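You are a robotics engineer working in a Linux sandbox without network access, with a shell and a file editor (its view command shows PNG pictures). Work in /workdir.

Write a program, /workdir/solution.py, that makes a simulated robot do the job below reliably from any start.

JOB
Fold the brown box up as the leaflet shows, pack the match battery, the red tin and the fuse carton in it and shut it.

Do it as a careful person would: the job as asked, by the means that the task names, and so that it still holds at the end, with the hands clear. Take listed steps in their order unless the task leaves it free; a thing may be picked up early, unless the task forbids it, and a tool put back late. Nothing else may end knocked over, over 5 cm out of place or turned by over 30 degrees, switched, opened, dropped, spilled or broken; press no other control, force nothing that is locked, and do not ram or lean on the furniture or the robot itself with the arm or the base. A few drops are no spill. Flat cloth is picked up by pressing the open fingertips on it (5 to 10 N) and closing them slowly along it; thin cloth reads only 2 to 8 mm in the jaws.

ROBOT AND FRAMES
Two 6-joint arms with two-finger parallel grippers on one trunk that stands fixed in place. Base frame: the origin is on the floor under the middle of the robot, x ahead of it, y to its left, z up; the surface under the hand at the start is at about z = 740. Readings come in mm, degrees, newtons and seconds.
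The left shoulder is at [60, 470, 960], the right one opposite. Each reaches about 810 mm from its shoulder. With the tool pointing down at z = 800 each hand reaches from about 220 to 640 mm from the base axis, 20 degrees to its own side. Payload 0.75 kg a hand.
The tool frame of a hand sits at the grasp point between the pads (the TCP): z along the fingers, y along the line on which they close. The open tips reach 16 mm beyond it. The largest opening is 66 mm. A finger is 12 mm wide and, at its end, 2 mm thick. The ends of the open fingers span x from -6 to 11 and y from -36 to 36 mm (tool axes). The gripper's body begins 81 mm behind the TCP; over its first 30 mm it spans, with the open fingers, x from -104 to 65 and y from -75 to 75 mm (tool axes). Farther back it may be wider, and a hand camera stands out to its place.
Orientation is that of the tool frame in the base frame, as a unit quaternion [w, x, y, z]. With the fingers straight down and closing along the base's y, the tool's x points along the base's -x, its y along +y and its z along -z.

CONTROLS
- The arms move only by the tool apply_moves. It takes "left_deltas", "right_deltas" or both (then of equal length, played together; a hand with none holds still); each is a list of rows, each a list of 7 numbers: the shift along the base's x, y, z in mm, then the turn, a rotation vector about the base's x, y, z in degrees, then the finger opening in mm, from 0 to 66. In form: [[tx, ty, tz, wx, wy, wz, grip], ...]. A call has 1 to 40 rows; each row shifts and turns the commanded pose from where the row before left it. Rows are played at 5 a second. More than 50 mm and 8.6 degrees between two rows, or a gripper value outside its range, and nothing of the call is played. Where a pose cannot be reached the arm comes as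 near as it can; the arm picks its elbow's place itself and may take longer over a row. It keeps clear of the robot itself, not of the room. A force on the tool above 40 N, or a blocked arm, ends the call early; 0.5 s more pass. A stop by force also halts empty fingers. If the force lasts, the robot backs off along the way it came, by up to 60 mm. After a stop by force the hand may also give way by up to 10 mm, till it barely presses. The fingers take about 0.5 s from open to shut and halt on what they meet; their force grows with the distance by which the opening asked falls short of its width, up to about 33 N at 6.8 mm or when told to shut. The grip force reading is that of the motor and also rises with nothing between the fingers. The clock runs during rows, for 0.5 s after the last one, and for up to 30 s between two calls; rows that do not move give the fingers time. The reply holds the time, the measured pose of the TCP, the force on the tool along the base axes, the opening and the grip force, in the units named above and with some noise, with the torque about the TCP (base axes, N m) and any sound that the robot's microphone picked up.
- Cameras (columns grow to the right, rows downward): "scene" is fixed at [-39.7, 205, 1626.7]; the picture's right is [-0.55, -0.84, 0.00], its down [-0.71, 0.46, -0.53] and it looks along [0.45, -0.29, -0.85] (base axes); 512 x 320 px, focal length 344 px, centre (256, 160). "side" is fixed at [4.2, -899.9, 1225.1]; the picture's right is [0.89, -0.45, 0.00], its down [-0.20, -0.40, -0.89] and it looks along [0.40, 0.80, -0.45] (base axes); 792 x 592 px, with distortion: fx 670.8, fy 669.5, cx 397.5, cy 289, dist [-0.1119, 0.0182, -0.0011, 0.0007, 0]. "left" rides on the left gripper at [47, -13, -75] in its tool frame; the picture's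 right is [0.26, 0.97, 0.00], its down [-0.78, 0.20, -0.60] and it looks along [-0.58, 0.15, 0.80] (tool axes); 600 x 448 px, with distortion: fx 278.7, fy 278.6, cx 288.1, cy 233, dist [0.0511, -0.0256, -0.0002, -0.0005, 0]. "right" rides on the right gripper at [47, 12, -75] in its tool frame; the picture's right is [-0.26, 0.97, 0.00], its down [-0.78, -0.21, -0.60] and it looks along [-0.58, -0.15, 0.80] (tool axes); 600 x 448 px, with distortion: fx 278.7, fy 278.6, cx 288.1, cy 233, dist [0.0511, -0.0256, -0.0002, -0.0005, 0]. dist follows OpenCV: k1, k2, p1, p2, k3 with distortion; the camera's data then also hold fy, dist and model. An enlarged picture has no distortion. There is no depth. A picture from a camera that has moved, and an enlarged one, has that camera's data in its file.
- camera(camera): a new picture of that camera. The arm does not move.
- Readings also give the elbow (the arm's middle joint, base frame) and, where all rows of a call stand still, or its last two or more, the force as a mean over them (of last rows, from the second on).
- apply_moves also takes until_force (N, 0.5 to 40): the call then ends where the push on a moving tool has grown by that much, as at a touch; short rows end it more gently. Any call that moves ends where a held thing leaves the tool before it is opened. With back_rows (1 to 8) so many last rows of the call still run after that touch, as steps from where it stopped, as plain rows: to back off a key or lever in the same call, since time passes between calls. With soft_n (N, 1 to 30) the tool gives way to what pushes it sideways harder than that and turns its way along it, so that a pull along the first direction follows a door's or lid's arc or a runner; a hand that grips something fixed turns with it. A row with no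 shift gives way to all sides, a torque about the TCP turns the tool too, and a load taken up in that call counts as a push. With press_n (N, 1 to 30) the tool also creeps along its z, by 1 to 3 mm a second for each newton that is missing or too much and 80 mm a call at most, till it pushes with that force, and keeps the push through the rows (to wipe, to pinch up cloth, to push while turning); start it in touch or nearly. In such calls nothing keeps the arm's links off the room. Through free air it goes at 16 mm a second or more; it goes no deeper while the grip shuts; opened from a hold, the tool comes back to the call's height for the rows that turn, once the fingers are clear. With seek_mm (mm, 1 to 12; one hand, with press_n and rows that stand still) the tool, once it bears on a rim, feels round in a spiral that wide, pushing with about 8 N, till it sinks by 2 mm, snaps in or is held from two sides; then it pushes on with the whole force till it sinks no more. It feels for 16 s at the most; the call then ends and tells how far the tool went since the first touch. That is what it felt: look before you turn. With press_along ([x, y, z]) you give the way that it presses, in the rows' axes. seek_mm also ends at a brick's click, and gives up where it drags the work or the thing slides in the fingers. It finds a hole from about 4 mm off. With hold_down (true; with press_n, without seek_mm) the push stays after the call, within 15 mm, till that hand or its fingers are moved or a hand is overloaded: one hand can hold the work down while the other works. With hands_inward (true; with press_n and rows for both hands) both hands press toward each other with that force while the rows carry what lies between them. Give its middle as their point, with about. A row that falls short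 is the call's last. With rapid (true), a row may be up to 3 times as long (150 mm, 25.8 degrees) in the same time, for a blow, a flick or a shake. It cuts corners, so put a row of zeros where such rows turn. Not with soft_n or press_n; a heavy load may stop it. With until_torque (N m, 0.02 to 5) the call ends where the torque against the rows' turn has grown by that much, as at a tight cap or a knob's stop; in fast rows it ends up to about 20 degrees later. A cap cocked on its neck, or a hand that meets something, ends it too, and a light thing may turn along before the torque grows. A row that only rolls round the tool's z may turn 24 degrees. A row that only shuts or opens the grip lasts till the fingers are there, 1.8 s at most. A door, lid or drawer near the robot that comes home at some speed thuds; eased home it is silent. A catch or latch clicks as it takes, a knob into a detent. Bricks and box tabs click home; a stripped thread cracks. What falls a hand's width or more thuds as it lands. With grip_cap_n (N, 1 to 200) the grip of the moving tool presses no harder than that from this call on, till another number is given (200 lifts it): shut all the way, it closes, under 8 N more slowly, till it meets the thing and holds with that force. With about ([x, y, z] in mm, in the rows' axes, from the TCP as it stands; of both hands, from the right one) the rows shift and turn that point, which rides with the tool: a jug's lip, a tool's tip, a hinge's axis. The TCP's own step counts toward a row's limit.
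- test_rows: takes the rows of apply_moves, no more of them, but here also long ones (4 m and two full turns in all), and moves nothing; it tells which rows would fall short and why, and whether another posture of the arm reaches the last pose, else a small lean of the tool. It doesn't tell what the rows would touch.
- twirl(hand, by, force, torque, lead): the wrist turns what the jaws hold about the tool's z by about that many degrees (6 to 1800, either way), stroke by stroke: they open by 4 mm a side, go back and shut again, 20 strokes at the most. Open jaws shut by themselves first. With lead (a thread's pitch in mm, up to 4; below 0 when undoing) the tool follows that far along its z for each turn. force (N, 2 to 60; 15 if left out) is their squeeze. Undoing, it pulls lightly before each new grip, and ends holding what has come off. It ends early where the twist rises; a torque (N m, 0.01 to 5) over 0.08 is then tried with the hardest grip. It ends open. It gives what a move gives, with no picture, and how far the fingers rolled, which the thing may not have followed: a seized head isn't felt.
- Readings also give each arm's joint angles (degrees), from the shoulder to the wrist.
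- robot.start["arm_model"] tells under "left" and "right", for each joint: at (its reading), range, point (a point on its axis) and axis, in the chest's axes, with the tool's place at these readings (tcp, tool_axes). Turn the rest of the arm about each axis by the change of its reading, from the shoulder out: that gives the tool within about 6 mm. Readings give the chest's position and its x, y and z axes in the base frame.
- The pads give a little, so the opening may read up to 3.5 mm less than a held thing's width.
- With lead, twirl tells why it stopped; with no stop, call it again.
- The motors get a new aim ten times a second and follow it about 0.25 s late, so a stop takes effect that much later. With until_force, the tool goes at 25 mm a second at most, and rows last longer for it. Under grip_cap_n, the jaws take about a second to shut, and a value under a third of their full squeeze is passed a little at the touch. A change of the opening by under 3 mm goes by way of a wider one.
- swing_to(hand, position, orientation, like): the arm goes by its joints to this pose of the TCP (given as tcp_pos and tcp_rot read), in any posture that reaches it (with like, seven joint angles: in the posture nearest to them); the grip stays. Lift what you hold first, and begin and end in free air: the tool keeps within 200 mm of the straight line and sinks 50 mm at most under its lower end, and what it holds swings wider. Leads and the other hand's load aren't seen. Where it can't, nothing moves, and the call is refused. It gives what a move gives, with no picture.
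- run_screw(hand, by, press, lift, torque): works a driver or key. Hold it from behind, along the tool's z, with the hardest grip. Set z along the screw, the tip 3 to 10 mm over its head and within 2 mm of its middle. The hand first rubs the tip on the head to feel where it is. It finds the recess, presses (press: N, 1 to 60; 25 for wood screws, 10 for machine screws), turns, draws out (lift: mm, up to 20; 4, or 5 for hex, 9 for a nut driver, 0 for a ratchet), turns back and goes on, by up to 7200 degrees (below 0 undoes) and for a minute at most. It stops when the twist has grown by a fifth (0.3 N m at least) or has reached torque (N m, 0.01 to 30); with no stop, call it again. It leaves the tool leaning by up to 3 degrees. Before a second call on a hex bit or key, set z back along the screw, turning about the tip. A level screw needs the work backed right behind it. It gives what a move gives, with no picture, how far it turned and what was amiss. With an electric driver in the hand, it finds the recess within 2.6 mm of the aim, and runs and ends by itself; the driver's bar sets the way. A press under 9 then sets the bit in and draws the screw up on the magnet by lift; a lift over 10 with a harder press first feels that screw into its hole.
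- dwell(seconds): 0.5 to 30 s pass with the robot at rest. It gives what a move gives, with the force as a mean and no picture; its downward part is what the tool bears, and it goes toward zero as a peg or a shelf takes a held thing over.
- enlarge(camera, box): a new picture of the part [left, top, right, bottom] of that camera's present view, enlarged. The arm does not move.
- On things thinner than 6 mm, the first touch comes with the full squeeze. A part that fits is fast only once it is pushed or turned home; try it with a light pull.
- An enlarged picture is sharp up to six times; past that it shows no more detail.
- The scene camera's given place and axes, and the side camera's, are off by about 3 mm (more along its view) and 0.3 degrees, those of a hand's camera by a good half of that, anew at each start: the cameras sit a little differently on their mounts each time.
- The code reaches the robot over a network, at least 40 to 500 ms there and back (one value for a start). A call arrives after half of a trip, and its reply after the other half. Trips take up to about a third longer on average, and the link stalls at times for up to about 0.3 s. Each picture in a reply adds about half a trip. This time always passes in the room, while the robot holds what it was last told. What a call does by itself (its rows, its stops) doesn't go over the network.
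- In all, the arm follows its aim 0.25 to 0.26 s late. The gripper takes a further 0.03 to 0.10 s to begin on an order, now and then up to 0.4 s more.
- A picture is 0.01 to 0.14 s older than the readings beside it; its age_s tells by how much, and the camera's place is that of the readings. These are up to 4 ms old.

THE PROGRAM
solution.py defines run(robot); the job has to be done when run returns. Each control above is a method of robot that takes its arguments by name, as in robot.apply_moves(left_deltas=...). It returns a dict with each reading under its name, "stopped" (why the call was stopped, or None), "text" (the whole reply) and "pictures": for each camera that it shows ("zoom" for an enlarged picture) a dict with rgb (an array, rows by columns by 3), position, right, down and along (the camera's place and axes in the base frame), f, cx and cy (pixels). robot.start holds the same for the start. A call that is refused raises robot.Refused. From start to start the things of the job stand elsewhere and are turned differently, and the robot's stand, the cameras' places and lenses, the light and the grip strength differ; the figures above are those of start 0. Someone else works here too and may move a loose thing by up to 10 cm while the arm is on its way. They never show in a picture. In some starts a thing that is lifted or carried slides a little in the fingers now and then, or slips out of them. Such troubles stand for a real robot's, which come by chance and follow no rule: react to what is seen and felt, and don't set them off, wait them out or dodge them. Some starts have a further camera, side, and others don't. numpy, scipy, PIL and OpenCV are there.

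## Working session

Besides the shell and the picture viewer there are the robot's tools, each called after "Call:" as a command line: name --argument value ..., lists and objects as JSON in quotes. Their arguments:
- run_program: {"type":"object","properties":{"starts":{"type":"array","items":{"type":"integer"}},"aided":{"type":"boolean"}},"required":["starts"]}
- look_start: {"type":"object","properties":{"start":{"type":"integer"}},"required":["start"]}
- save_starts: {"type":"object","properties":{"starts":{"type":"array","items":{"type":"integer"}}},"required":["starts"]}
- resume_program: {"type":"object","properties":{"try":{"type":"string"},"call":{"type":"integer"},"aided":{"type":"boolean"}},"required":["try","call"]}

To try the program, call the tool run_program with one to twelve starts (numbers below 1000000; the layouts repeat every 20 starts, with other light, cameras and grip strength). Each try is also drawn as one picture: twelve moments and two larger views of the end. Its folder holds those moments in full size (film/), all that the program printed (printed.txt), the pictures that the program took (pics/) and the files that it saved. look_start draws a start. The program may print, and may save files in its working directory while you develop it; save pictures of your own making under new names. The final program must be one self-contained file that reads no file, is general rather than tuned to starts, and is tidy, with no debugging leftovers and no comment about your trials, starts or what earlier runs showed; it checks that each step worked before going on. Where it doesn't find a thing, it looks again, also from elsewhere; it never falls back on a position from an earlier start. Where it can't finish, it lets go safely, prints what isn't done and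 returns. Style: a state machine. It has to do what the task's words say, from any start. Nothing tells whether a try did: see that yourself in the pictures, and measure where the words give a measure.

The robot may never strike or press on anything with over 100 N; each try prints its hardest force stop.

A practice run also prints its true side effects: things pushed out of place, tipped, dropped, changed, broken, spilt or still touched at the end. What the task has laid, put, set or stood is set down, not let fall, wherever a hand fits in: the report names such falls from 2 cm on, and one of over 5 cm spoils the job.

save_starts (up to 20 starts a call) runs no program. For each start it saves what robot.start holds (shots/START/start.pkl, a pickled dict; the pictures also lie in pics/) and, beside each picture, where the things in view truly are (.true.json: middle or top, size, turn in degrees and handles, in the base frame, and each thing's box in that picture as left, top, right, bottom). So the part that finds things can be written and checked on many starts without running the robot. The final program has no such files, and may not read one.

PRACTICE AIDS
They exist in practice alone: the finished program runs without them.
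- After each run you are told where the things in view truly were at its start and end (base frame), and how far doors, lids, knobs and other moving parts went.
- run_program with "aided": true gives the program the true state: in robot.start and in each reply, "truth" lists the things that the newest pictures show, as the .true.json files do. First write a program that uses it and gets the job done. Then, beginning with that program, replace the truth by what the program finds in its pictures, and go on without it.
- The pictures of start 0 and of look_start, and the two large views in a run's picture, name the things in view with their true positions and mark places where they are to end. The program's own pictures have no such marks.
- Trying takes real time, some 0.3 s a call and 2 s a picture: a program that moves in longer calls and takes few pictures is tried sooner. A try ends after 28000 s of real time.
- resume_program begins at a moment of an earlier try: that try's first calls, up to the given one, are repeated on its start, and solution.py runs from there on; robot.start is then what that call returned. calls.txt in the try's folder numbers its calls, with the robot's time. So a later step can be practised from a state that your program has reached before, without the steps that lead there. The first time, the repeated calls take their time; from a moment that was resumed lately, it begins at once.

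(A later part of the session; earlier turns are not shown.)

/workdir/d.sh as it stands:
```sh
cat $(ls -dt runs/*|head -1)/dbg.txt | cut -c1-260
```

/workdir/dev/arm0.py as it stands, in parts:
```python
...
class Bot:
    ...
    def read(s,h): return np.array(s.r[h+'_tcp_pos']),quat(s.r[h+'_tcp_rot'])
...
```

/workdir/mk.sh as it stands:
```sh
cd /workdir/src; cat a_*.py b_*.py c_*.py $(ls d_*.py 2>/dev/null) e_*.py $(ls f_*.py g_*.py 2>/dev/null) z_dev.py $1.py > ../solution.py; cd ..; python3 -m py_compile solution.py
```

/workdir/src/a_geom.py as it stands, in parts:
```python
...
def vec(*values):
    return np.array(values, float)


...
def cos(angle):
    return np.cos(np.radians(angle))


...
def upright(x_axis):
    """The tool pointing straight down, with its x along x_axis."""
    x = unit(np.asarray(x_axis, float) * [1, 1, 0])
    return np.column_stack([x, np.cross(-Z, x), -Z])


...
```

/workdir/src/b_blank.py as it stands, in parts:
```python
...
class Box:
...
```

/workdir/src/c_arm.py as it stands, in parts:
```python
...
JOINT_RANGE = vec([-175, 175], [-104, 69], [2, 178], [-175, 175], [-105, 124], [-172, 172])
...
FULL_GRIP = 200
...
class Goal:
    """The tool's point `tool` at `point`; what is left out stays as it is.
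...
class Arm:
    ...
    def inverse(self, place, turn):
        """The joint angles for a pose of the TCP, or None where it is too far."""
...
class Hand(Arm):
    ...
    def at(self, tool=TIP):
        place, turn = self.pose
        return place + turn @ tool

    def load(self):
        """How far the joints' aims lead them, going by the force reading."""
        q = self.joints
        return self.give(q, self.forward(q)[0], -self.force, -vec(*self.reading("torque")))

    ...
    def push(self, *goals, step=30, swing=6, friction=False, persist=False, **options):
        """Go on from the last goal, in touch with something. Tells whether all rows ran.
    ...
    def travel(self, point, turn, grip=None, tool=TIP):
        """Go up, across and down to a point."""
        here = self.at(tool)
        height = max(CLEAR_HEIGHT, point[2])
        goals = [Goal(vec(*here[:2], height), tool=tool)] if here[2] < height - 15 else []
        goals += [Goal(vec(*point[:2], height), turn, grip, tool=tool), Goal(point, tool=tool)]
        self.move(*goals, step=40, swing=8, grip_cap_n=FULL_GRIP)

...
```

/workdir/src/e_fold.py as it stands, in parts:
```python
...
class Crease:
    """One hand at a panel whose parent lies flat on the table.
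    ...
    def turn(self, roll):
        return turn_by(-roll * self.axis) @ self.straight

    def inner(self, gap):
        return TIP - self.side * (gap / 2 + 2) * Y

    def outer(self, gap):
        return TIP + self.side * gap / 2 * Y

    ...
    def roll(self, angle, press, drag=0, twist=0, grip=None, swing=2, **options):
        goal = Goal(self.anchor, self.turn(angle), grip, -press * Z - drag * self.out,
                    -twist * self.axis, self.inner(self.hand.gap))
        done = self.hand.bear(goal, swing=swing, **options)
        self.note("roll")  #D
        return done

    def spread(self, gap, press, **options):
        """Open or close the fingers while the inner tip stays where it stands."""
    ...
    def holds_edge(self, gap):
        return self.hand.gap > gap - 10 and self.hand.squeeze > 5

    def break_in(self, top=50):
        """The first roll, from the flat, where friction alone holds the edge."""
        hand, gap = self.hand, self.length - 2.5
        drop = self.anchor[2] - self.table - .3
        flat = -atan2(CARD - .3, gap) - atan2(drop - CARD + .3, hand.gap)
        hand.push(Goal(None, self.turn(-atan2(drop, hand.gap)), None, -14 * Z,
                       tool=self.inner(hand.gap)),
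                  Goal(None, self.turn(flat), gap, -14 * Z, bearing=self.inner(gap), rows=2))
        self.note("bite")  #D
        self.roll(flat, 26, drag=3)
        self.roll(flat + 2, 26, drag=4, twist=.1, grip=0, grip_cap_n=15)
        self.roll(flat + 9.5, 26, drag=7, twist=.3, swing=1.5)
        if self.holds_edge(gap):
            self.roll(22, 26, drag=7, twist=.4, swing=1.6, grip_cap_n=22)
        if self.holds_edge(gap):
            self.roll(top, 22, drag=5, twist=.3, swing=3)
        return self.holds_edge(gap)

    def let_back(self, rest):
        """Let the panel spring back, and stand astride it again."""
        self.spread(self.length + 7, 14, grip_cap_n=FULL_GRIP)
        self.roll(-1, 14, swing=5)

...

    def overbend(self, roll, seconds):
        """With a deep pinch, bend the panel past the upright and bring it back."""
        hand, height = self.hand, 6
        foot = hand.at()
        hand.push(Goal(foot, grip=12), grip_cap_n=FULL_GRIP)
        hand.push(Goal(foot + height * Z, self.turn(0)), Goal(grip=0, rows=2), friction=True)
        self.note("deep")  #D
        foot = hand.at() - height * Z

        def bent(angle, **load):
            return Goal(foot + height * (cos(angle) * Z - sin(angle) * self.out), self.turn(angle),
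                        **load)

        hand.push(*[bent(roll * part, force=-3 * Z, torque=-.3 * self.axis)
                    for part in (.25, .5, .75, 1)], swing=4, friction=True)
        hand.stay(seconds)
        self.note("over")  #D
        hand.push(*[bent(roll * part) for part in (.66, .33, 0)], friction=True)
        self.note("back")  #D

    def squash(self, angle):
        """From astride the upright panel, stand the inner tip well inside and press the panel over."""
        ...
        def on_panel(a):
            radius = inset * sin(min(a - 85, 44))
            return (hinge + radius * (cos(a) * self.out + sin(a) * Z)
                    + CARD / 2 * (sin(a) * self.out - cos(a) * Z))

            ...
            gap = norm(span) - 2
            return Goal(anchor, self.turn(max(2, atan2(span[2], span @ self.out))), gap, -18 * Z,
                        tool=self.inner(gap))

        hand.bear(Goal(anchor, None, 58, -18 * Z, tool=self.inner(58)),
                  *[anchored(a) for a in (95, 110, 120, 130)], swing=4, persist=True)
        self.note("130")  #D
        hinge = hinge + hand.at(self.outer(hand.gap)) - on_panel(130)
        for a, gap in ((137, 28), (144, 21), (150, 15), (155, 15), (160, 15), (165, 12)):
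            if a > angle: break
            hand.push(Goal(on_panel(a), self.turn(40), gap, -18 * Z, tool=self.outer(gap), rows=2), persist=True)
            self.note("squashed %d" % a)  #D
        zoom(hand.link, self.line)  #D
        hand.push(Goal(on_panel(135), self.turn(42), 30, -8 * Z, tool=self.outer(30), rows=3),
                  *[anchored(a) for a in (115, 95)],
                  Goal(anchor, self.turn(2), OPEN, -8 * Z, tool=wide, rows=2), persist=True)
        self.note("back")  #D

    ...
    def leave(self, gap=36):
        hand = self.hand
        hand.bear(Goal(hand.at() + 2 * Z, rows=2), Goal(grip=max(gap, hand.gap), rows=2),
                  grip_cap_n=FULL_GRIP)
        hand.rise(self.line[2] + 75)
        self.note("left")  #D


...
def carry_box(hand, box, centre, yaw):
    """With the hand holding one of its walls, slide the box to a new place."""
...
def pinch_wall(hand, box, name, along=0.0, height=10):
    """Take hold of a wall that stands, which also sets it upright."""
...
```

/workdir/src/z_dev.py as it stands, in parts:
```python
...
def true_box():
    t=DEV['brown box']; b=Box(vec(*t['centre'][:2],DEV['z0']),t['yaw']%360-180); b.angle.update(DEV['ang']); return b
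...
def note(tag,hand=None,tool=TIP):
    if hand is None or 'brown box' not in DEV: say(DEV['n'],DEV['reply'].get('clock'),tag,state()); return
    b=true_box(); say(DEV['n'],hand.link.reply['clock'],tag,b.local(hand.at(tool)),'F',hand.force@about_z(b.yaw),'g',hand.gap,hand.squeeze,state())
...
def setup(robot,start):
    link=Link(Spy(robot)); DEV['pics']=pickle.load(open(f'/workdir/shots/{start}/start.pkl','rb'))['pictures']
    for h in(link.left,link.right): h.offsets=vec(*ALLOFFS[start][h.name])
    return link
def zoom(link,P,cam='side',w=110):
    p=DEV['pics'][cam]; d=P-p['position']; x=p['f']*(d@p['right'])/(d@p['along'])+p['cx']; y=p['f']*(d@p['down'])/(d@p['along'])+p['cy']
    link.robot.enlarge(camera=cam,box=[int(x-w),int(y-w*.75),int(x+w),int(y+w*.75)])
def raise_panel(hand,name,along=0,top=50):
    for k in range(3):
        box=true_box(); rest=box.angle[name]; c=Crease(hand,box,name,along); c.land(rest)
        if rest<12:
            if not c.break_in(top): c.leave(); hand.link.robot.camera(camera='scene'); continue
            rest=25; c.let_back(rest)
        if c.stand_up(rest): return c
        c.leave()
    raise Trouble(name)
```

View /workdir/my/leaf.png

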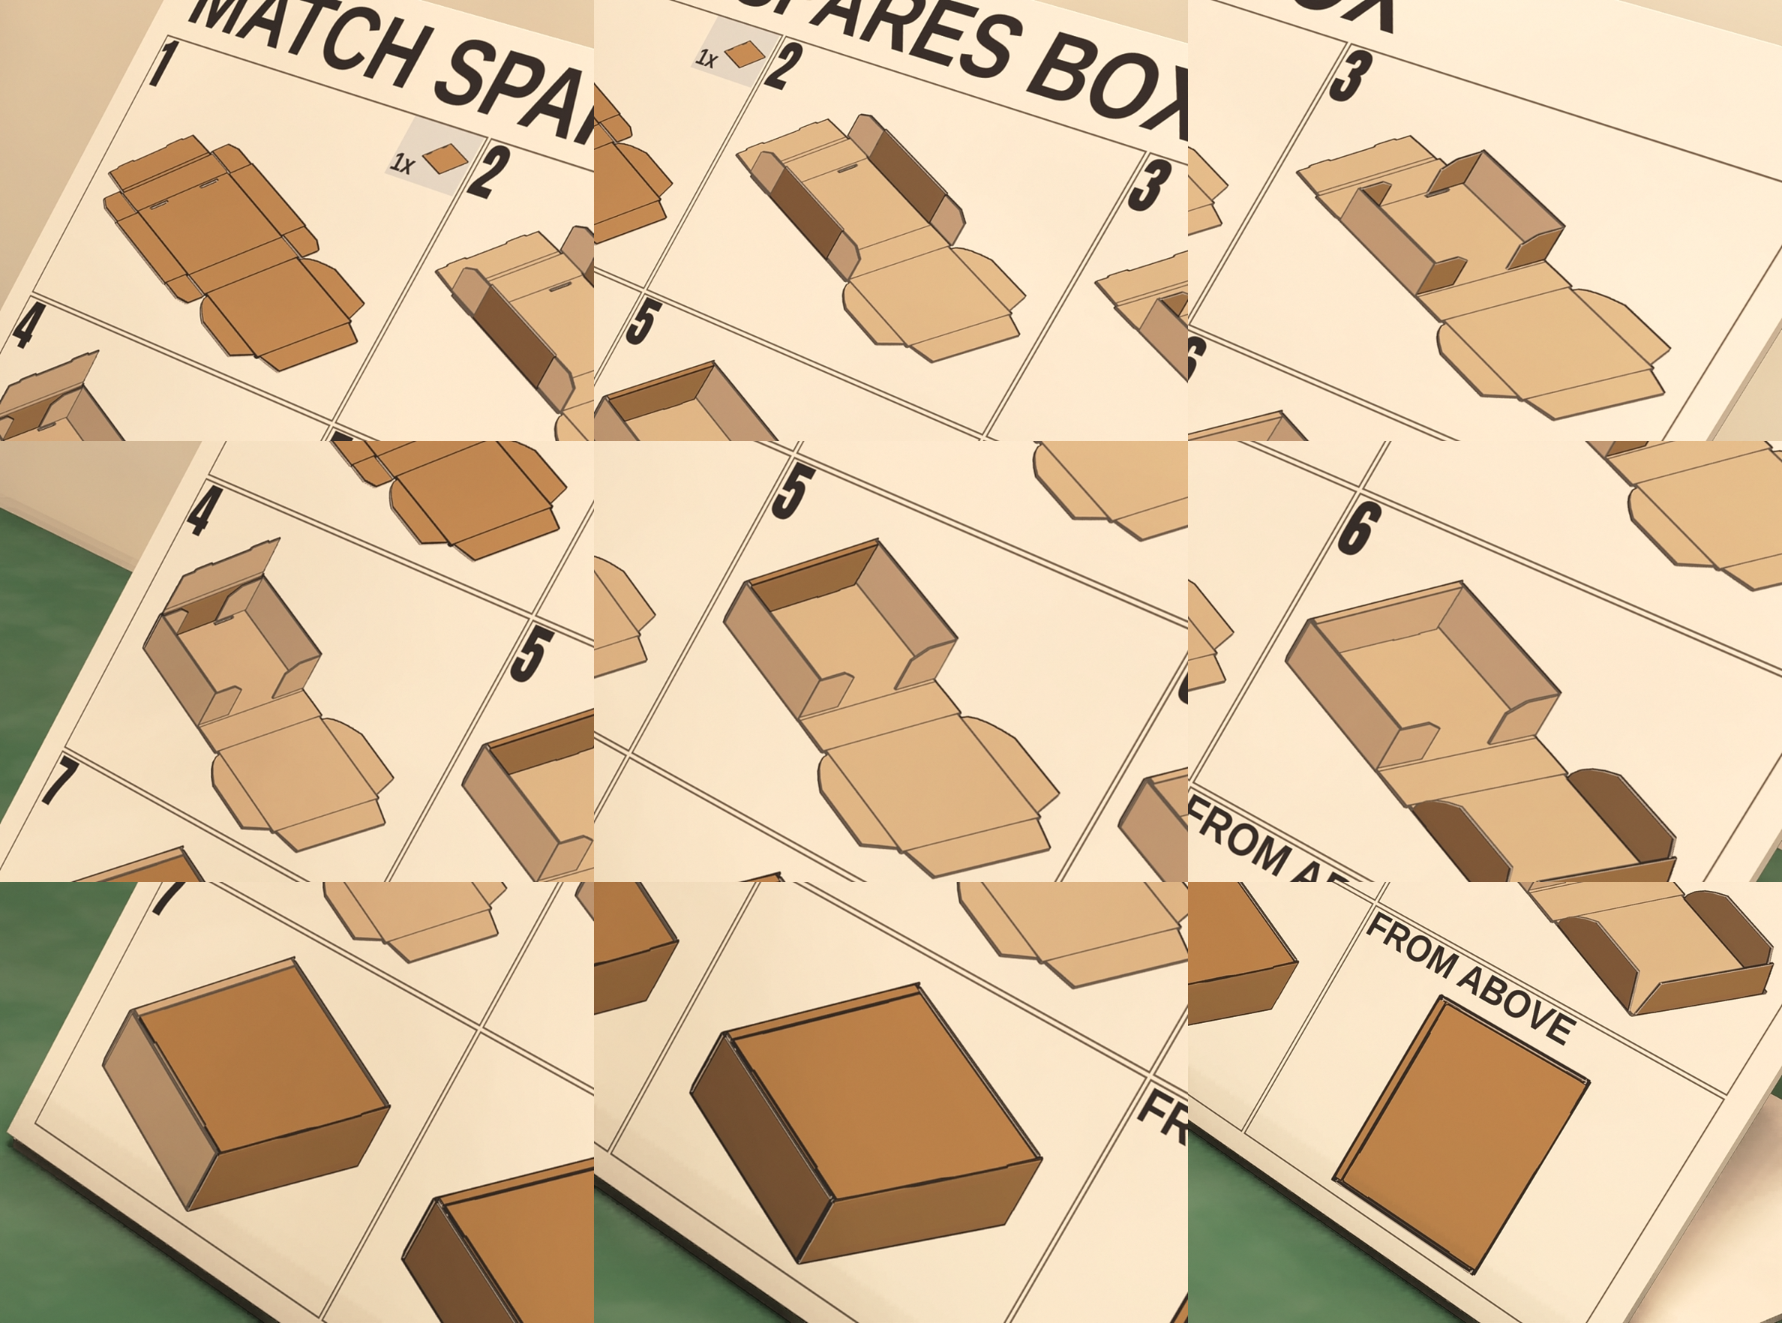

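View /workdir/my/a.png

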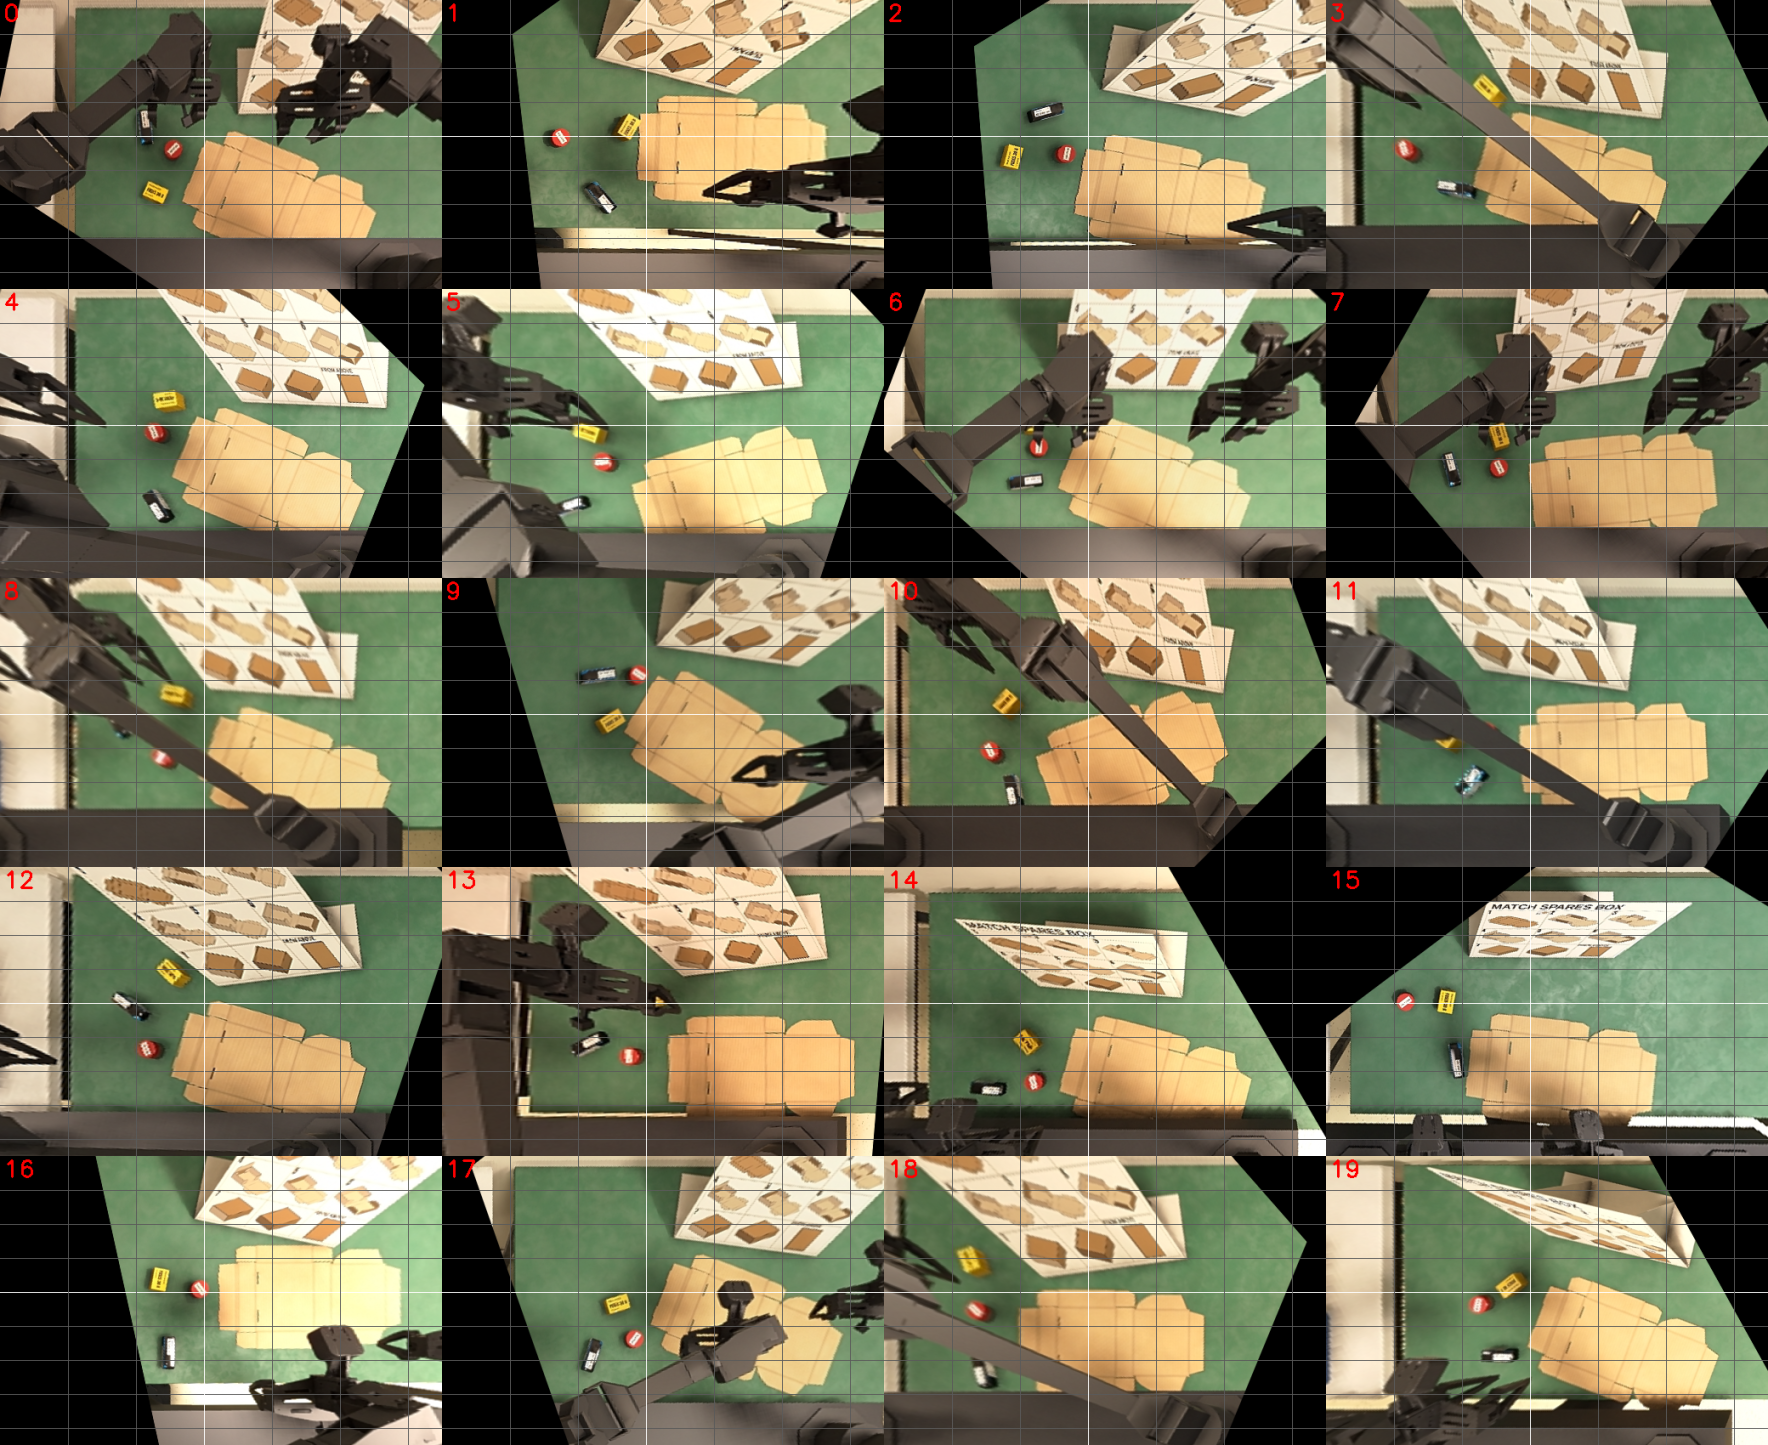

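```bash
cd /workdir && cat > my/stat.py <<'E'
exec(open('src/a_geom.py').read()+open('src/b_blank.py').read()+open('src/c_arm.py').read()+open('src/e_fold.py').read())
class H(Hand):
    def __init__(s,name):
        s.name=name; s.sign=1 if name=='right' else -1; s.shoulder=vec(60,-470*s.sign,960); s.offsets=np.zeros(6)
R,L=H('right'),H('left')
def crease_ok(h,box,name,squash=True,along=0):
    c=Crease(h,box,name,along); qs=[]; xs=[]
    poses=[(c.line,r,c.inner(g)) for r in(-6,10,25,40,50) for g in(3,c.length)]
    if squash: poses+=[(c.line-(c.length+2)*c.out,r,c.inner(g)) for r,g in((2,66),(20,50),(42,35),(42,12))]
    for p,r,tool in poses:
        t=c.turn(r); q=h.inverse(p-t@tool,t)
        if q is None: return None
        qs.append(q); xs.append((p-t@tool)[0])
    qs=np.array(qs)
    return min((qs-JOINT_RANGE[:,0]).min(),(JOINT_RANGE[:,1]-qs).min()), qs[:,4].min(), c.line[0], qs[:,2].min()
if __name__=='__main__':
  for name,h in(('far side',R),('near side',R),('far wing',R),('near wing',R),('flap',R),('inner',R),('inner',L)):
    print(name,h.name,'  (margin/j5min/x)')
    for cx,yaw in((330,-15),(330,0),(360,-15),(360,0),(360,12),(390,-15),(390,0),(390,12)):
        row=[]
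        for cy in(-270,-225,-170,-110,-50,0,50):
            r=crease_ok(h,Box(vec(cx,cy,740),yaw),name,name not in('flap','inner'))
            row.append('      -     ' if r is None else '%3.0f/%3.0f/%3.0f '%r[:3])
        print(cx,'%3d'%yaw,*row)
E
python3 my/stat.py
```

```text
far side right   (margin/j5min/x)
330 -15  31/ 23/428   29/ 28/428   25/ 34/428   19/ 42/428   10/ 50/428   -3/ 58/428        -     
330   0  29/ 18/432   25/ 22/432   20/ 28/432   13/ 35/432   -0/ 41/432        -            -     
360 -15  27/ 24/458   25/ 29/458   20/ 35/458   14/ 43/458    3/ 51/458        -            -     
360   0  25/ 18/462   21/ 23/462   16/ 29/462    7/ 34/462        -            -            -     
360  12  23/ 14/459   19/ 18/459   12/ 22/459   -0/ 26/459        -            -            -     
390 -15  23/ 26/488   20/ 30/488   15/ 37/488    8/ 44/488        -            -            -     
390   0  20/ 20/492   16/ 24/492   10/ 28/492   -4/ 34/492        -            -            -     
390  12  18/ 14/489   14/ 16/489    6/ 20/489        -            -            -            -     
near side right   (margin/j5min/x)
330 -15  29/ 24/232   26/ 29/232   23/ 35/232   18/ 43/232   11/ 51/232    3/ 60/232        -     
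330   0  28/ 18/228   25/ 23/228   21/ 29/228   16/ 36/228    8/ 44/228   -4/ 51/228        -     
360 -15  26/ 25/262   24/ 30/262   20/ 36/262   15/ 44/262    7/ 52/262   -4/ 61/262        -     
360   0  25/ 19/258   23/ 24/258   19/ 30/258   13/ 37/258    3/ 45/258        -            -     
360  12  25/ 15/261   22/ 20/261   18/ 25/261   10/ 32/261   -1/ 40/261        -            -     
390 -15  23/ 26/292   21/ 31/292   17/ 37/292   11/ 45/292    2/ 54/292        -            -     
390   0  22/ 21/288   20/ 25/288   15/ 31/288    8/ 38/288   -5/ 46/288        -            -     
390  12  22/ 17/291   19/ 21/291   14/ 27/291    5/ 33/291        -            -            -     
far wing right   (margin/j5min/x)
330 -15   6/  3/364   14/  7/364   19/ 12/364   28/ 17/364   36/ 23/364   34/ 28/364   31/ 33/364 
330   0   5/  3/427   -1/  2/427   15/  6/427   31/ 11/427   31/ 16/427   27/ 21/427   23/ 27/427 
360 -15   7/  4/394   20/  7/394   24/ 12/394   32/ 17/394   36/ 23/394   33/ 28/394   30/ 33/394 
360   0   4/  3/457   -1/  2/457   14/  6/457   30/ 11/457   27/ 17/457   23/ 22/457   19/ 28/457 
360  12  21/ 11/503   10/  9/503   -4/  8/503   11/ 11/503   17/ 13/503   12/ 16/503    4/ 19/503 
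390 -15   9/  4/424   21/  8/424   29/ 12/424   35/ 17/424   33/ 23/424   30/ 28/424   26/ 34/424 
390   0   4/  6/487   -1/  5/487   13/  8/487   25/ 13/487   22/ 19/487   18/ 23/487   13/ 27/487 
390  12  21/ 14/533   12/ 12/533   -2/ 10/533   10/  9/533   11/ 11/533    4/ 14/533        -     
near wing right   (margin/j5min/x)
330 -15   1/  3/176    5/  5/176   13/  9/176   23/ 16/176   33/ 22/176   30/ 28/176   27/ 34/176 
330   0  12/  3/233   11/  2/233   15/  5/233   22/ 11/233   28/ 17/233   25/ 22/233   22/ 28/233 
360 -15   7/  3/206    9/  5/206   16/ 10/206   26/ 16/206   31/ 23/206   28/ 28/206   25/ 34/206 
360   0  18/  6/263   17/  5/263   20/  8/263   26/ 13/263   25/ 19/263   23/ 24/263   19/ 29/263 
360  12  25/ 13/313   25/ 12/313   24/ 12/313   23/ 15/313   20/ 19/313   17/ 23/313   12/ 28/313 
390 -15  12/  4/236   15/  6/236   21/ 11/236   29/ 17/236   29/ 24/236   26/ 29/236   23/ 35/236 
390   0  23/  9/293   23/  9/293   25/ 11/293   25/ 15/293   23/ 20/293   20/ 25/293   16/ 30/293 
390  12  22/ 16/343   22/ 15/343   21/ 15/343   19/ 17/343   16/ 21/343   13/ 25/343    7/ 30/343 
flap right   (margin/j5min/x)
330 -15  28/ 20/252   25/ 19/252   23/ 16/252   22/ 13/252   26/ 13/252   26/ 15/252   21/ 18/252 
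330   0  36/ 25/330   35/ 26/330   33/ 26/330   31/ 25/330   27/ 25/330   24/ 26/330   19/ 28/330 
360 -15  34/ 24/282   31/ 21/282   28/ 19/282   28/ 17/282   28/ 17/282   24/ 18/282   19/ 21/282 
360   0  34/ 29/360   33/ 29/360   32/ 30/360   29/ 28/360   25/ 28/360   21/ 29/360   17/ 31/360 
360  12  32/ 33/423   31/ 34/423   29/ 35/423   27/ 38/423   23/ 38/423   19/ 39/423   13/ 41/423 
390 -15  34/ 27/312   33/ 24/312   32/ 22/312   29/ 20/312   26/ 20/312   22/ 21/312   17/ 24/312 
390   0  32/ 32/390   31/ 33/390   29/ 33/390   27/ 32/390   23/ 32/390   19/ 33/390   14/ 34/390 
390  12  30/ 37/453   29/ 37/453   27/ 39/453   24/ 42/453   20/ 42/453   16/ 43/453   10/ 45/453 
inner right   (margin/j5min/x)
330 -15  23/ 20/367   17/ 19/367    5/ 16/367        -            -            -            -     
330   0  27/ 24/330   21/ 25/330   11/ 25/330        -            -            -            -     
360 -15  20/ 23/397   13/ 21/397   -3/ 19/397        -            -            -            -     
360   0  24/ 28/360   18/ 29/360    7/ 28/360        -            -            -            -     
360  12  28/ 31/330   22/ 33/330   13/ 35/330        -            -            -            -     
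390 -15  16/ 26/427    7/ 23/427        -            -            -            -            -     
390   0  21/ 31/390   14/ 32/390    0/ 31/390        -            -            -            -     
390  12  26/ 35/360   19/ 36/360    9/ 38/360        -            -            -            -     
inner left   (margin/j5min/x)
330 -15       -            -            -            -            -        4/ 42/367   13/ 38/367 
330   0       -            -            -            -            -        4/ 34/330   12/ 31/330 
360 -15       -            -            -            -            -        0/ 45/397   10/ 41/397 
360   0       -            -            -            -            -       -1/ 37/360    9/ 34/360 
360  12       -            -            -            -            -       -1/ 33/330    9/ 29/330 
390 -15       -            -            -            -            -       -5/ 49/427    6/ 45/427 
390   0       -            -            -            -            -       -7/ 41/390    6/ 37/390 
390  12       -            -            -            -            -       -8/ 36/360    5/ 32/360 
```

```bash
cd /workdir && python3 - <<'E'
s=open('src/e_fold.py').read()
a=s.index('    def let_back(self, rest):'); b=s.index('    def overbend(')
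s=s[:a]+'''    def let_back(self):
        """Let the panel spring back, and stand astride it again."""
        self.spread(self.length + 7, 14, grip_cap_n=FULL_GRIP)
        self.roll(-1, 14, swing=5)

    def stand_up(self):
        """From astride a panel that stands off the table to a deep pinch on it."""
        hand, steep = self.hand, self.length * cos(44) - 4
        for _ in range(3):
            self.spread(steep, 18, grip_cap_n=20)
            if hand.gap < steep + 2.5:
                self.spread(0, 10, grip_cap_n=26)
                hand.push(Goal(force=-10 * Z, rows=2))
                self.note("pinch")  #D
                if hand.gap < 12:
                    return hand.gap > .8
            self.roll(49, 18, drag=3, twist=.3, grip=hand.gap - 8, swing=3.5, grip_cap_n=18)
            self.let_back()
        return False

'''+s[b:]
s=s.replace("twist=.1, grip=0, grip_cap_n=15","twist=.1, grip=gap - 12, grip_cap_n=15")
s=s.replace("return self.hand.gap > gap - 10 and self.hand.squeeze > 5","return self.hand.gap > gap - 9 and self.hand.squeeze > 5")
a=s.index('        for a, gap in ((137, 28)'); b=s.index('        hand.push(Goal(on_panel(135)')
s=s[:a]+'''        hand.push(*[Goal(on_panel(a), self.turn(40), np.interp(a, (137, 150), (28, 15)), -18 * Z,
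                         tool=self.outer(np.interp(a, (137, 150), (28, 15))), rows=2)
                    for a in np.linspace(137, angle, 5)], persist=True)
        self.note("squashed")  #D
'''+s[b:]
open('src/e_fold.py','w').write(s)
s=open('src/z_dev.py').read()
s=s.replace("rest=25; c.let_back(rest)","c.let_back()").replace("c.stand_up(rest)","c.stand_up()")
open('src/z_dev.py','w').write(s)
E
cat > src/t6.py <<'E'
def run(robot):
    link=setup(robot,15); L,R=link.left,link.right
    look=lambda: link.robot.camera(camera='scene')
    look(); b=true_box()
    R.travel(vec(350,-330,860),upright(Y))
    c=pinch_wall(L,b,'front',height=24); carry_box(L,b,(385,-10),3); c.leave(); L.travel(vec(300,250,900),upright(-Y))
    look(); c=raise_panel(R,'near wing'); c.overbend(47,.5); c.squash(163); c.leave()
    look(); c=raise_panel(R,'flap'); c.overbend(47,.5); c.leave()
    R.travel(vec(250,-400,900),upright(Y))
    zoom(link,true_box().at(0,-150,30),w=150); note('end')
E
sh mk.sh t6
```

```text
(no output)
```

Call:
resume_program --try "059_start15" --call 299 --aided true

```text
start 15: the program ran to its end; ended at 701 s after 95 calls; force stops 2, the hardest at 46 N; side effects: none; picture: runs/060_start15/film.png
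truly, at the start (base frame, mm): brown box middle [316.0, -6.0, 741.0], turned 174.0 degrees; match battery middle [346.0, 224.0, 749.0], turned -81.0 degrees; brown box inside top [316.0, -8.0, 743.0], turned 174.0 degrees; red tin middle [516.0, 372.0, 751.0], turned 127.0 degrees; fuse carton middle [517.0, 255.0, 750.0], turned 170.0 degrees; brown box right side middle [189.0, 7.0, 741.0], turned to 0.0 degrees (shut 90.0, open 0.0); brown box front wall middle [327.0, 106.0, 741.0], turned to -0.0 degrees (shut 90.0, open 0.0); brown box back wall middle [304.0, -118.0, 741.0], turned to -0.0 degrees (shut 90.0, open 0.0); brown box wall top middle [330.0, 134.0, 741.0], turned to -0.0 degrees (shut 90.0, open 0.0); brown box right front ear middle [201.0, 119.0, 741.0], turned to -0.0 degrees (shut 90.0, open 0.0); brown box right back ear middle [178.0, -104.0, 741.0], turned to 0.0 degrees (shut 90.0, open 0.0); brown box left side middle [442.0, -19.0, 741.0], turned to 0.0 degrees (shut 90.0, open 0.0); brown box inner wall middle [333.0, 163.0, 741.0], turned to -0.0 degrees (shut 90.0, open 0.0); brown box left front ear middle [453.0, 93.0, 741.0], turned to -0.0 degrees (shut 90.0, open 0.0); brown box left back ear middle [431.0, -130.0, 741.0], turned to 0.0 degrees (shut 90.0, open 0.0); brown box lid middle [294.0, -224.0, 741.0], turned to 0.0 degrees (shut 90.0, open 0.0)
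truly, at the end (base frame, mm): brown box middle [378.0, -20.0, 742.0], turned -175.0 degrees; match battery middle [346.0, 224.0, 749.0], turned -81.0 degrees; brown box inside top [378.0, -22.0, 743.0], turned -175.0 degrees; red tin middle [516.0, 372.0, 751.0], turned 127.0 degrees; fuse carton middle [517.0, 255.0, 750.0], turned 170.0 degrees; brown box right lid wing middle [300.0, -251.0, 761.0], turned to 87.6 degrees (shut 90.0, open 0.0); brown box lid flap middle [405.0, -327.0, 761.0], turned to 70.6 degrees (shut 90.0, open 0.0); brown box wall top middle [371.0, 63.0, 793.0], turned to 75.7 degrees (shut 90.0, open 0.0); brown box front wall middle [371.0, 66.0, 767.0], turned to 89.6 degrees (shut 90.0, open 0.0); brown box inner wall middle [371.0, 59.0, 769.0], turned to 103.2 degrees (shut 90.0, open 0.0); brown box lid middle [397.0, -239.0, 741.0], turned to 0.0 degrees (shut 90.0, open 0.0); brown box right side middle [276.0, -29.0, 767.0], turned to 88.7 degrees (shut 90.0, open 0.0); brown box right back ear middle [312.0, -113.0, 768.0], turned to 82.4 degrees (shut 90.0, open 0.0); brown box left lid wing middle [495.0, -233.0, 761.0], turned to 88.8 degrees (shut 90.0, open 0.0); brown box left side middle [480.0, -11.0, 767.0], turned to 88.7 degrees (shut 90.0, open 0.0); brown box back wall middle [388.0, -132.0, 742.0], turned to -0.0 degrees (shut 90.0, open 0.0)
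truly, parts that move: brown box right side turns from 90 (shut) to 0 (open) degrees: 0 at the start, 0 to 89 on the way, 88.7 at the end; brown box front wall turns from 90 (shut) to 0 (open) degrees: -0 at the start, -0 to 90.4 on the way, 89.6 at the end; brown box back wall turns from 90 (shut) to 0 (open) degrees: -0 at the start, -2 to 0.4 on the way, -0 at the end; brown box wall top turns from 90 (shut) to 0 (open) degrees: -0 at the start, -0 to 81.6 on the way, 75.7 at the end; brown box right front ear turns from 90 (shut) to 0 (open) degrees: -0 at the start, -0 to -0 on the way, -0 at the end; brown box right back ear turns from 90 (shut) to 0 (open) degrees: 0 at the start, 0 to 83.1 on the way, 82.4 at the end; brown box left side turns from 90 (shut) to 0 (open) degrees: 0 at the start, 0 to 89 on the way, 88.7 at the end; brown box inner wall turns from 90 (shut) to 0 (open) degrees: -0 at the start, -0 to 103.4 on the way, 103.2 at the end
```

```bash
cd /workdir && sh d.sh
```

```text
5 545.7 pinched in [-8.8 -0.6 19.8] out [ 1.6 19.8] phi 0 F [4. 1. 3.] g 8.4 33.4 front 89.7  298 -77 16
8 550.8 left in [-13.5   6.3  66.5] out [24.2 68. ] phi 2 F [-1. -1. -5.] g 36.4 0.1 front 89.6  384 -8 3
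16 565.0 table in [-15.2  -2.5   4.8] out [50.7 -1.8] phi -6 F [-0. -1. 10.] g 64.3 0.0 near wing 1.1  384 -8 3
18 567.5 landed in [-12.2   1.4   0.3] out [53.9  0.1] phi -0 F [-3. -2. 16.] g 64.1 0.1 near wing 1.1  384 -8 3
   >> stopped in row 3 (right hand): the force on the tool passed its limit at 40 N (the readings are from after the stop); the commanded pose is now the measured one
19 568.7 bite in [-0.3  1.8  0.6] out [42.1 -0.4] phi -1 F [2. 2. 2.] g 40.5 4.2 near wing 2.0  384 -8 3
20 570.0 roll in [4.1 1.  0.6] out [45.9 -1.5] phi -3 F [-4. -4. 15.] g 39.8 0.8 near wing 0.1  385 -7 4
21 571.4 roll in [4.  0.8 0.4] out [45.1 -0.8] phi -2 F [ 4.  2. 19.] g 39.1 15.7 near wing 1.1  385 -7 4
22 573.7 roll in [3.2 1.8 0.2] out [33.5  3.3] phi 6 F [ 5. -2. 23.] g 28.5 0.1 near wing 0.1  383 -7 4
24 576.6 left in [ 2.5 -0.6 71. ] out [39.9 75.5] phi 7 F [ 1.  0. -5.] g 35.7 0.1 near wing 0.2  385 -8 4
28 580.2 table in [-14.1  -0.2   4.2] out [52.3 -2.2] phi -5 F [-2. -2. 14.] g 64.7 0.1 near wing 0.2  385 -8 4
30 582.7 landed in [-10.5   2.3   0.3] out [56.2  0.1] phi -0 F [-1.  0. 18.] g 64.7 0.0 near wing 0.2  384 -8 4
31 584.5 bite in [-1.7  2.2  0.7] out [44.2 -1.8] phi -3 F [-2. -1. 19.] g 44.0 12.9 near wing 0.0  384 -8 4
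32 585.3 roll in [-1.7  2.3  0.6] out [44.3 -1.9] phi -3 F [ 1. -2. 20.] g 44.1 12.9 near wing 0.0  384 -8 4
33 586.1 roll in [-1.7  2.3  0.5] out [44.4 -0.9] phi -2 F [ 4.  1. 20.] g 44.1 13.1 near wing 1.5  384 -8 4
34 588.5 roll in [-1.7  2.3 -0.1] out [43.9  4.7] phi 6 F [ 7. -0. 25.] g 43.9 16.0 near wing 9.4  384 -8 4
35 591.3 roll in [ 0.7  2.7 -0.3] out [40.3 15.8] phi 22 F [10.  1. 29.] g 40.8 18.4 near wing 25.2  384 -8 4
36 593.9 roll in [0.9 2.6 0.1] out [27.9 32.1] phi 50 F [ 2. -3. 24.] g 39.9 17.4 near wing 52.9  384 -8 4
37 595.5 spread in [ 0.9  2.1 -0.2] out [32.  38.1] phi 51 F [-6. -1. 16.] g 47.3 0.0 near wing 22.1  383 -9 4
38 598.3 roll in [0.5 2.9 0.5] out [51.3 -0.3] phi -1 F [ 1. -0. 15.] g 48.9 0.1 near wing 21.1  383 -8 4
39 599.5 spread in [-2.   3.9  0.2] out [37.6 -0.2] phi -1 F [10.  5. 22.] g 37.6 18.8 near wing 21.5  382 -9 3
40 603.7 roll in [-2.3  4.2  0.3] out [22.8 28.8] phi 49 F [ 3. -2. 21.] g 36.0 15.9 near wing 72.1  382 -9 3
41 605.2 spread in [-3.1  4.1  0.2] out [29.2 37.6] phi 49 F [-8. -2. 11.] g 47.4 0.1 near wing 35.5  382 -9 3
42 608.1 roll in [-3.4  4.1  0.3] out [46.9 -0.4] phi -1 F [ 1. -1. 16.] g 48.4 0.1 near wing 35.5  382 -9 3
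43 609.3 spread in [-1.3  3.1  0.5] out [28.1 -0.1] phi -1 F [ 7.  4. 18.] g 27.4 3.6 near wing 46.1  380 -10 3
44 610.7 spread in [-2.3  3.8  0.3] out [1.8 0.2] phi -0 F [ 5.  2. 17.] g 2.1 32.5 near wing 86.6  376 -10 3
45 611.8 pinch in [-2.3  3.8  0.3] out [1.6 0.2] phi -0 F [ 6.  3. 18.] g 1.9 33.1 near wing 87.4  376 -10 3
47 614.7 deep in [0.2 1.9 2.8] out [4.  2.9] phi 1 F [ 1.  1. -3.] g 1.8 32.9 near wing 88.8  372 -13 4 tilt 1
49 619.1 over in [-1.6  3.  -0.9] out [1. 2.] phi 48 F [ 8.  3. 14.] g 1.9 33.1 near wing 130.5  370 -13 4
50 621.5 back in [-1.4  2.8  1.5] out [2.5 1.6] phi 1 F [-4. -3. -2.] g 1.9 32.9 near wing 90.4  370 -13 4
53 625.8 wide in [-42.3   3.    0.4] out [25.3  1.7] phi 1 F [-1. -0. 13.] g 65.6 0.3 near wing 71.0  371 -13 4
54 629.0 130 in [-40.8   4.4  -0.2] out [-18.8  21.8] phi 45 F [10.  2. 22.] g 29.1 0.1 near wing 131.8  368 -14 3
55 632.8 squashed in [-36.9   4.4  -0.3] out [-25.5   9.4] phi 40 F [ 8.  3. 26.] g 13.0 0.1 near wing 158.7  368 -14 3
   >> stopped in row 1 (right hand): the force on the tool passed its limit at 46 N (the readings are from after the stop); the commanded pose is now the measured one
56 633.6 back in [-30.5   3.    2.7] out [-14.2  17.1] phi 42 F [-0.  0.  3.] g 19.8 1.3 near wing 134.9  369 -13 4
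58 636.2 left in [-22.3   6.   56. ] out [ 6.  81.7] phi 42 F [-1. -1. -4.] g 36.3 0.1 near wing 87.9  378 -8 5
65 644.4 table in [-12.9   0.9   3.8] out [53.9 -2.6] phi -5 F [-2.  4. 11.] g 65.1 0.1 flap 0.9  378 -8 5
67 646.9 landed in [-10.4  -2.9  -0.1] out [57.  -0.3] phi -0 F [ 0.  1. 14.] g 65.4 0.1 flap 0.9  378 -8 5
68 648.6 bite in [-4.5 -3.  -0.1] out [40.7 -2.6] phi -3 F [-1.  2. 17.] g 43.3 8.4 flap 0.0  378 -10 5
69 649.5 roll in [-4.5 -3.  -0.2] out [40.7 -2.7] phi -3 F [-0.  2. 22.] g 43.3 9.0 flap 0.0  378 -10 5
70 650.8 roll in [-4.5 -2.9 -0.4] out [40.6 -1.9] phi -2 F [ 5. -4. 28.] g 43.1 16.0 flap 1.5  378 -10 5
71 652.6 roll in [-3.9 -3.  -0.4] out [40.7  4.3] phi 6 F [ 7. -1. 20.] g 42.8 15.3 flap 9.8  378 -9 5
72 655.2 roll in [-2.8  0.5 -0.3] out [36.8 15.2] phi 21 F [ 8.  2. 25.] g 40.5 17.6 flap 24.7  379 -9 4
73 657.9 roll in [-2.9  0.6 -0.3] out [23.8 31.6] phi 50 F [ 4.  2. 27.] g 39.6 17.5 flap 53.4  379 -9 4
74 659.4 spread in [-1.8  0.2 -0.5] out [29.4 39. ] phi 52 F [-3. -2. 16.] g 48.3 0.0 flap 22.5  379 -9 4
75 662.3 roll in [-1.8  0.3  0.1] out [49.8 -0.3] phi -1 F [ 1.  2. 12.] g 49.6 0.1 flap 19.8  379 -9 4
76 663.5 spread in [-2.1 -0.2  0. ] out [37.8 -0.4] phi -1 F [ 4. -2. 18.] g 37.9 18.9 flap 19.2  380 -13 4
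77 667.7 roll in [-3.3  0.3  0.2] out [22.5 29.4] phi 49 F [ 5. -1. 21.] g 37.0 16.3 flap 69.1  380 -13 4
78 669.2 spread in [-4.5  0.  -0.6] out [28.4 37.4] phi 49 F [-6.  4. 13.] g 48.2 0.1 flap 32.9  380 -14 4
79 672.1 roll in [-4.   1.5 -0.3] out [46.9 -0.5] phi -0 F [ 1. -2. 16.] g 48.9 0.2 flap 32.9  380 -13 4
80 673.4 spread in [-2.7  1.1  0.5] out [31.9  0.1] phi -1 F [ 3. -0. 14.] g 32.6 18.8 flap 34.7  381 -15 4
   >> stopped in row 15 (right hand): the held thing left the tool; the commanded pose is now the measured one
81 677.5 roll in [-4.6  0.7 -0.5] out [13.4 19.5] phi 48 F [-1. -0.  3.] g 24.9 2.3 flap 97.9  379 -16 4
82 678.8 spread in [-4.5  1.  -0.5] out [29.7 36.7] phi 47 F [-2.  6.  9.] g 48.5 0.2 flap 49.8  379 -15 4
83 681.4 roll in [-4.3  1.  -0. ] out [47.1 -0.4] phi -0 F [ 2. -1. 13.] g 49.4 0.0 flap 49.8  379 -15 4
84 682.6 spread in [-4.6  1.   0. ] out [24.6 -0.3] phi -1 F [ 2. -0. 16.] g 27.2 0.1 flap 49.8  379 -19 4
85 684.0 spread in [-4.2  1.7 -0.1] out [-0.4 -0.1] phi -1 F [ 4. -7. 15.] g 1.8 33.2 flap 88.5  379 -22 4
86 685.1 pinch in [-4.2  1.7 -0.1] out [-0.4 -0.1] phi -0 F [ 4. -5. 14.] g 1.8 32.9 flap 88.6  379 -22 4
88 687.9 deep in [-4.2 -1.   3.8] out [-0.5  3.8] phi 0 F [ 1. -2. -3.] g 1.7 32.9 flap 88.2  377 -21 5
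90 692.0 over in [-4.5  1.1 -0.7] out [-1.7  2.2] phi 47 F [ 4. -6.  9.] g 2.0 32.6 flap 130.2  381 -18 4
91 694.5 back in [-5.  -0.4  1.7] out [-1.1  1.7] phi 0 F [-1.  5. -1.] g 2.0 32.6 flap 90.1  378 -21 5
93 697.3 left in [-23.3   4.5  79. ] out [14.3 78.7] phi -0 F [ 0. -0. -5.] g 35.6 0.1 flap 70.6  378 -20 5
95 None end fw:89 fbe:79 flap:71 nw:88 nbe:82 fs:89 top:76 ns:89 front:90 inner:103 | 378 -20 5
```

```bash
cd /workdir && grep -n "test_rows" -r dev my --include=*.py | head; python3 - <<'E'
import json
d=json.load(open('/workdir/shots/15/pics/000_scene.true.json'))
d=d if isinstance(d,list) else d['things']
for t in d:
    if not t['name'].startswith('brown box ') or 'inside' in t['name'] or t['name'].endswith('flap'): print(t)
E
grep -rh "fall short\|falls short\|can be reached\|every row" runs/*/printed.txt runs/*/dbg.txt | cut -c1-330 | sort | uniq | head -12
```

```text
dev/e14.py:11:            t=robot.test_rows(right_deltas=rows)['text']; b.say(y,xaz,z,[l for l in t.split('\n') if 'row' in l][0][:130])
{'name': 'brown box', 'centre': [316.0, -6.0, 741.0], 'size': [203.0, 173.0, 3.0], 'yaw': 174.0, 'tilt': 0, 'foot_top_z': [740.0, 743.0], 'box': [220, 119, 305, 192]}
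{'name': 'match battery', 'centre': [346.0, 224.0, 749.0], 'size': [34.0, 96.0, 19.0], 'yaw': -81.0, 'tilt': 0, 'foot_top_z': [740.0, 759.0], 'box': [309, 184, 333, 217]}
{'name': 'brown box inside', 'top': [316.0, -8.0, 743.0], 'size': [176.0, 136.0], 'yaw': 174.0}
{'name': 'red tin', 'centre': [516.0, 372.0, 751.0], 'size': [50.0, 50.0, 22.0], 'yaw': 127.0, 'tilt': 0, 'foot_top_z': [740.0, 761.0], 'box': [326, 272, 347, 294]}
{'name': 'fuse carton', 'centre': [517.0, 255.0, 750.0], 'size': [62.0, 42.0, 21.0], 'yaw': 170.0, 'tilt': 0, 'foot_top_z': [740.0, 761.0], 'box': [283, 240, 311, 270]}
-100 -105 746 right hand would fall short: row 2, 3, 4, 5, 6, 7, 8, 9, 10, 11, 12, 13, 14, 15, 16, 17, 18, 19, 20, 21 (row 2: the arm would meet
-100 -105 756 right hand would fall short: row 4, 5, 6, 7, 8, 9, 10, 11, 12, 13, 14, 15, 16, 17, 18, 19, 20, 21 (row 4: the arm would meet the r
-100 -105 776 right hand would fall short: row 4, 5, 6, 7, 8, 9, 10, 11, 12, 13, 14, 15, 16, 17, 18, 19, 20, 21 (row 4: the arm would meet the r
-100 -180 746 right hand would fall short: row 4, 5, 6, 7, 8, 9, 10, 11, 12, 13, 14, 15, 16, 17, 18, 19, 20, 21 (row 4: the arm would meet the r
-100 -180 756 right hand would fall short: row 11, 12, 13, 14, 15, 16, 17, 18, 19, 20, 21 (row 11: the arm would meet the robot's body; short by
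-100 -180 776 right hand would fall short: row 11, 12, 13, 14, 15, 16, 17, 18, 19, 20, 21 (row 11: the arm would meet the robot's body; short by
-100 -90 746 right hand would fall short: row 2, 3, 4, 5, 6, 7, 8, 9, 10, 11, 12, 13, 14, 15, 16, 17, 18, 19, 20, 21 (row 2: the arm would meet
-100 -90 756 right hand would fall short: row 5, 6, 7, 8, 9, 10, 11, 12, 13, 14, 15, 16, 17, 18, 19, 20, 21 (row 5: the arm would meet the robo
-100 -90 776 right hand would fall short: row 5, 6, 7, 8, 9, 10, 11, 12, 13, 14, 15, 16, 17, 18, 19, 20, 21 (row 5: the arm would meet the robo
-100 0 746 right hand would fall short: row 12, 13, 14, 15, 16, 17, 18, 19, 20, 21 (row 12: the arm would meet the robot's body; short by 4.0
-100 0 756 right hand would fall short: row 12, 13, 14, 15, 16, 17, 18, 19, 20, 21 (row 12: the arm would meet the robot's body; short by 4.0
-100 0 776 right hand would fall short: row 13, 14, 15, 16, 17, 18, 19, 20, 21 (row 13: the arm would meet the robot's body; short by 7.0 mm 
```

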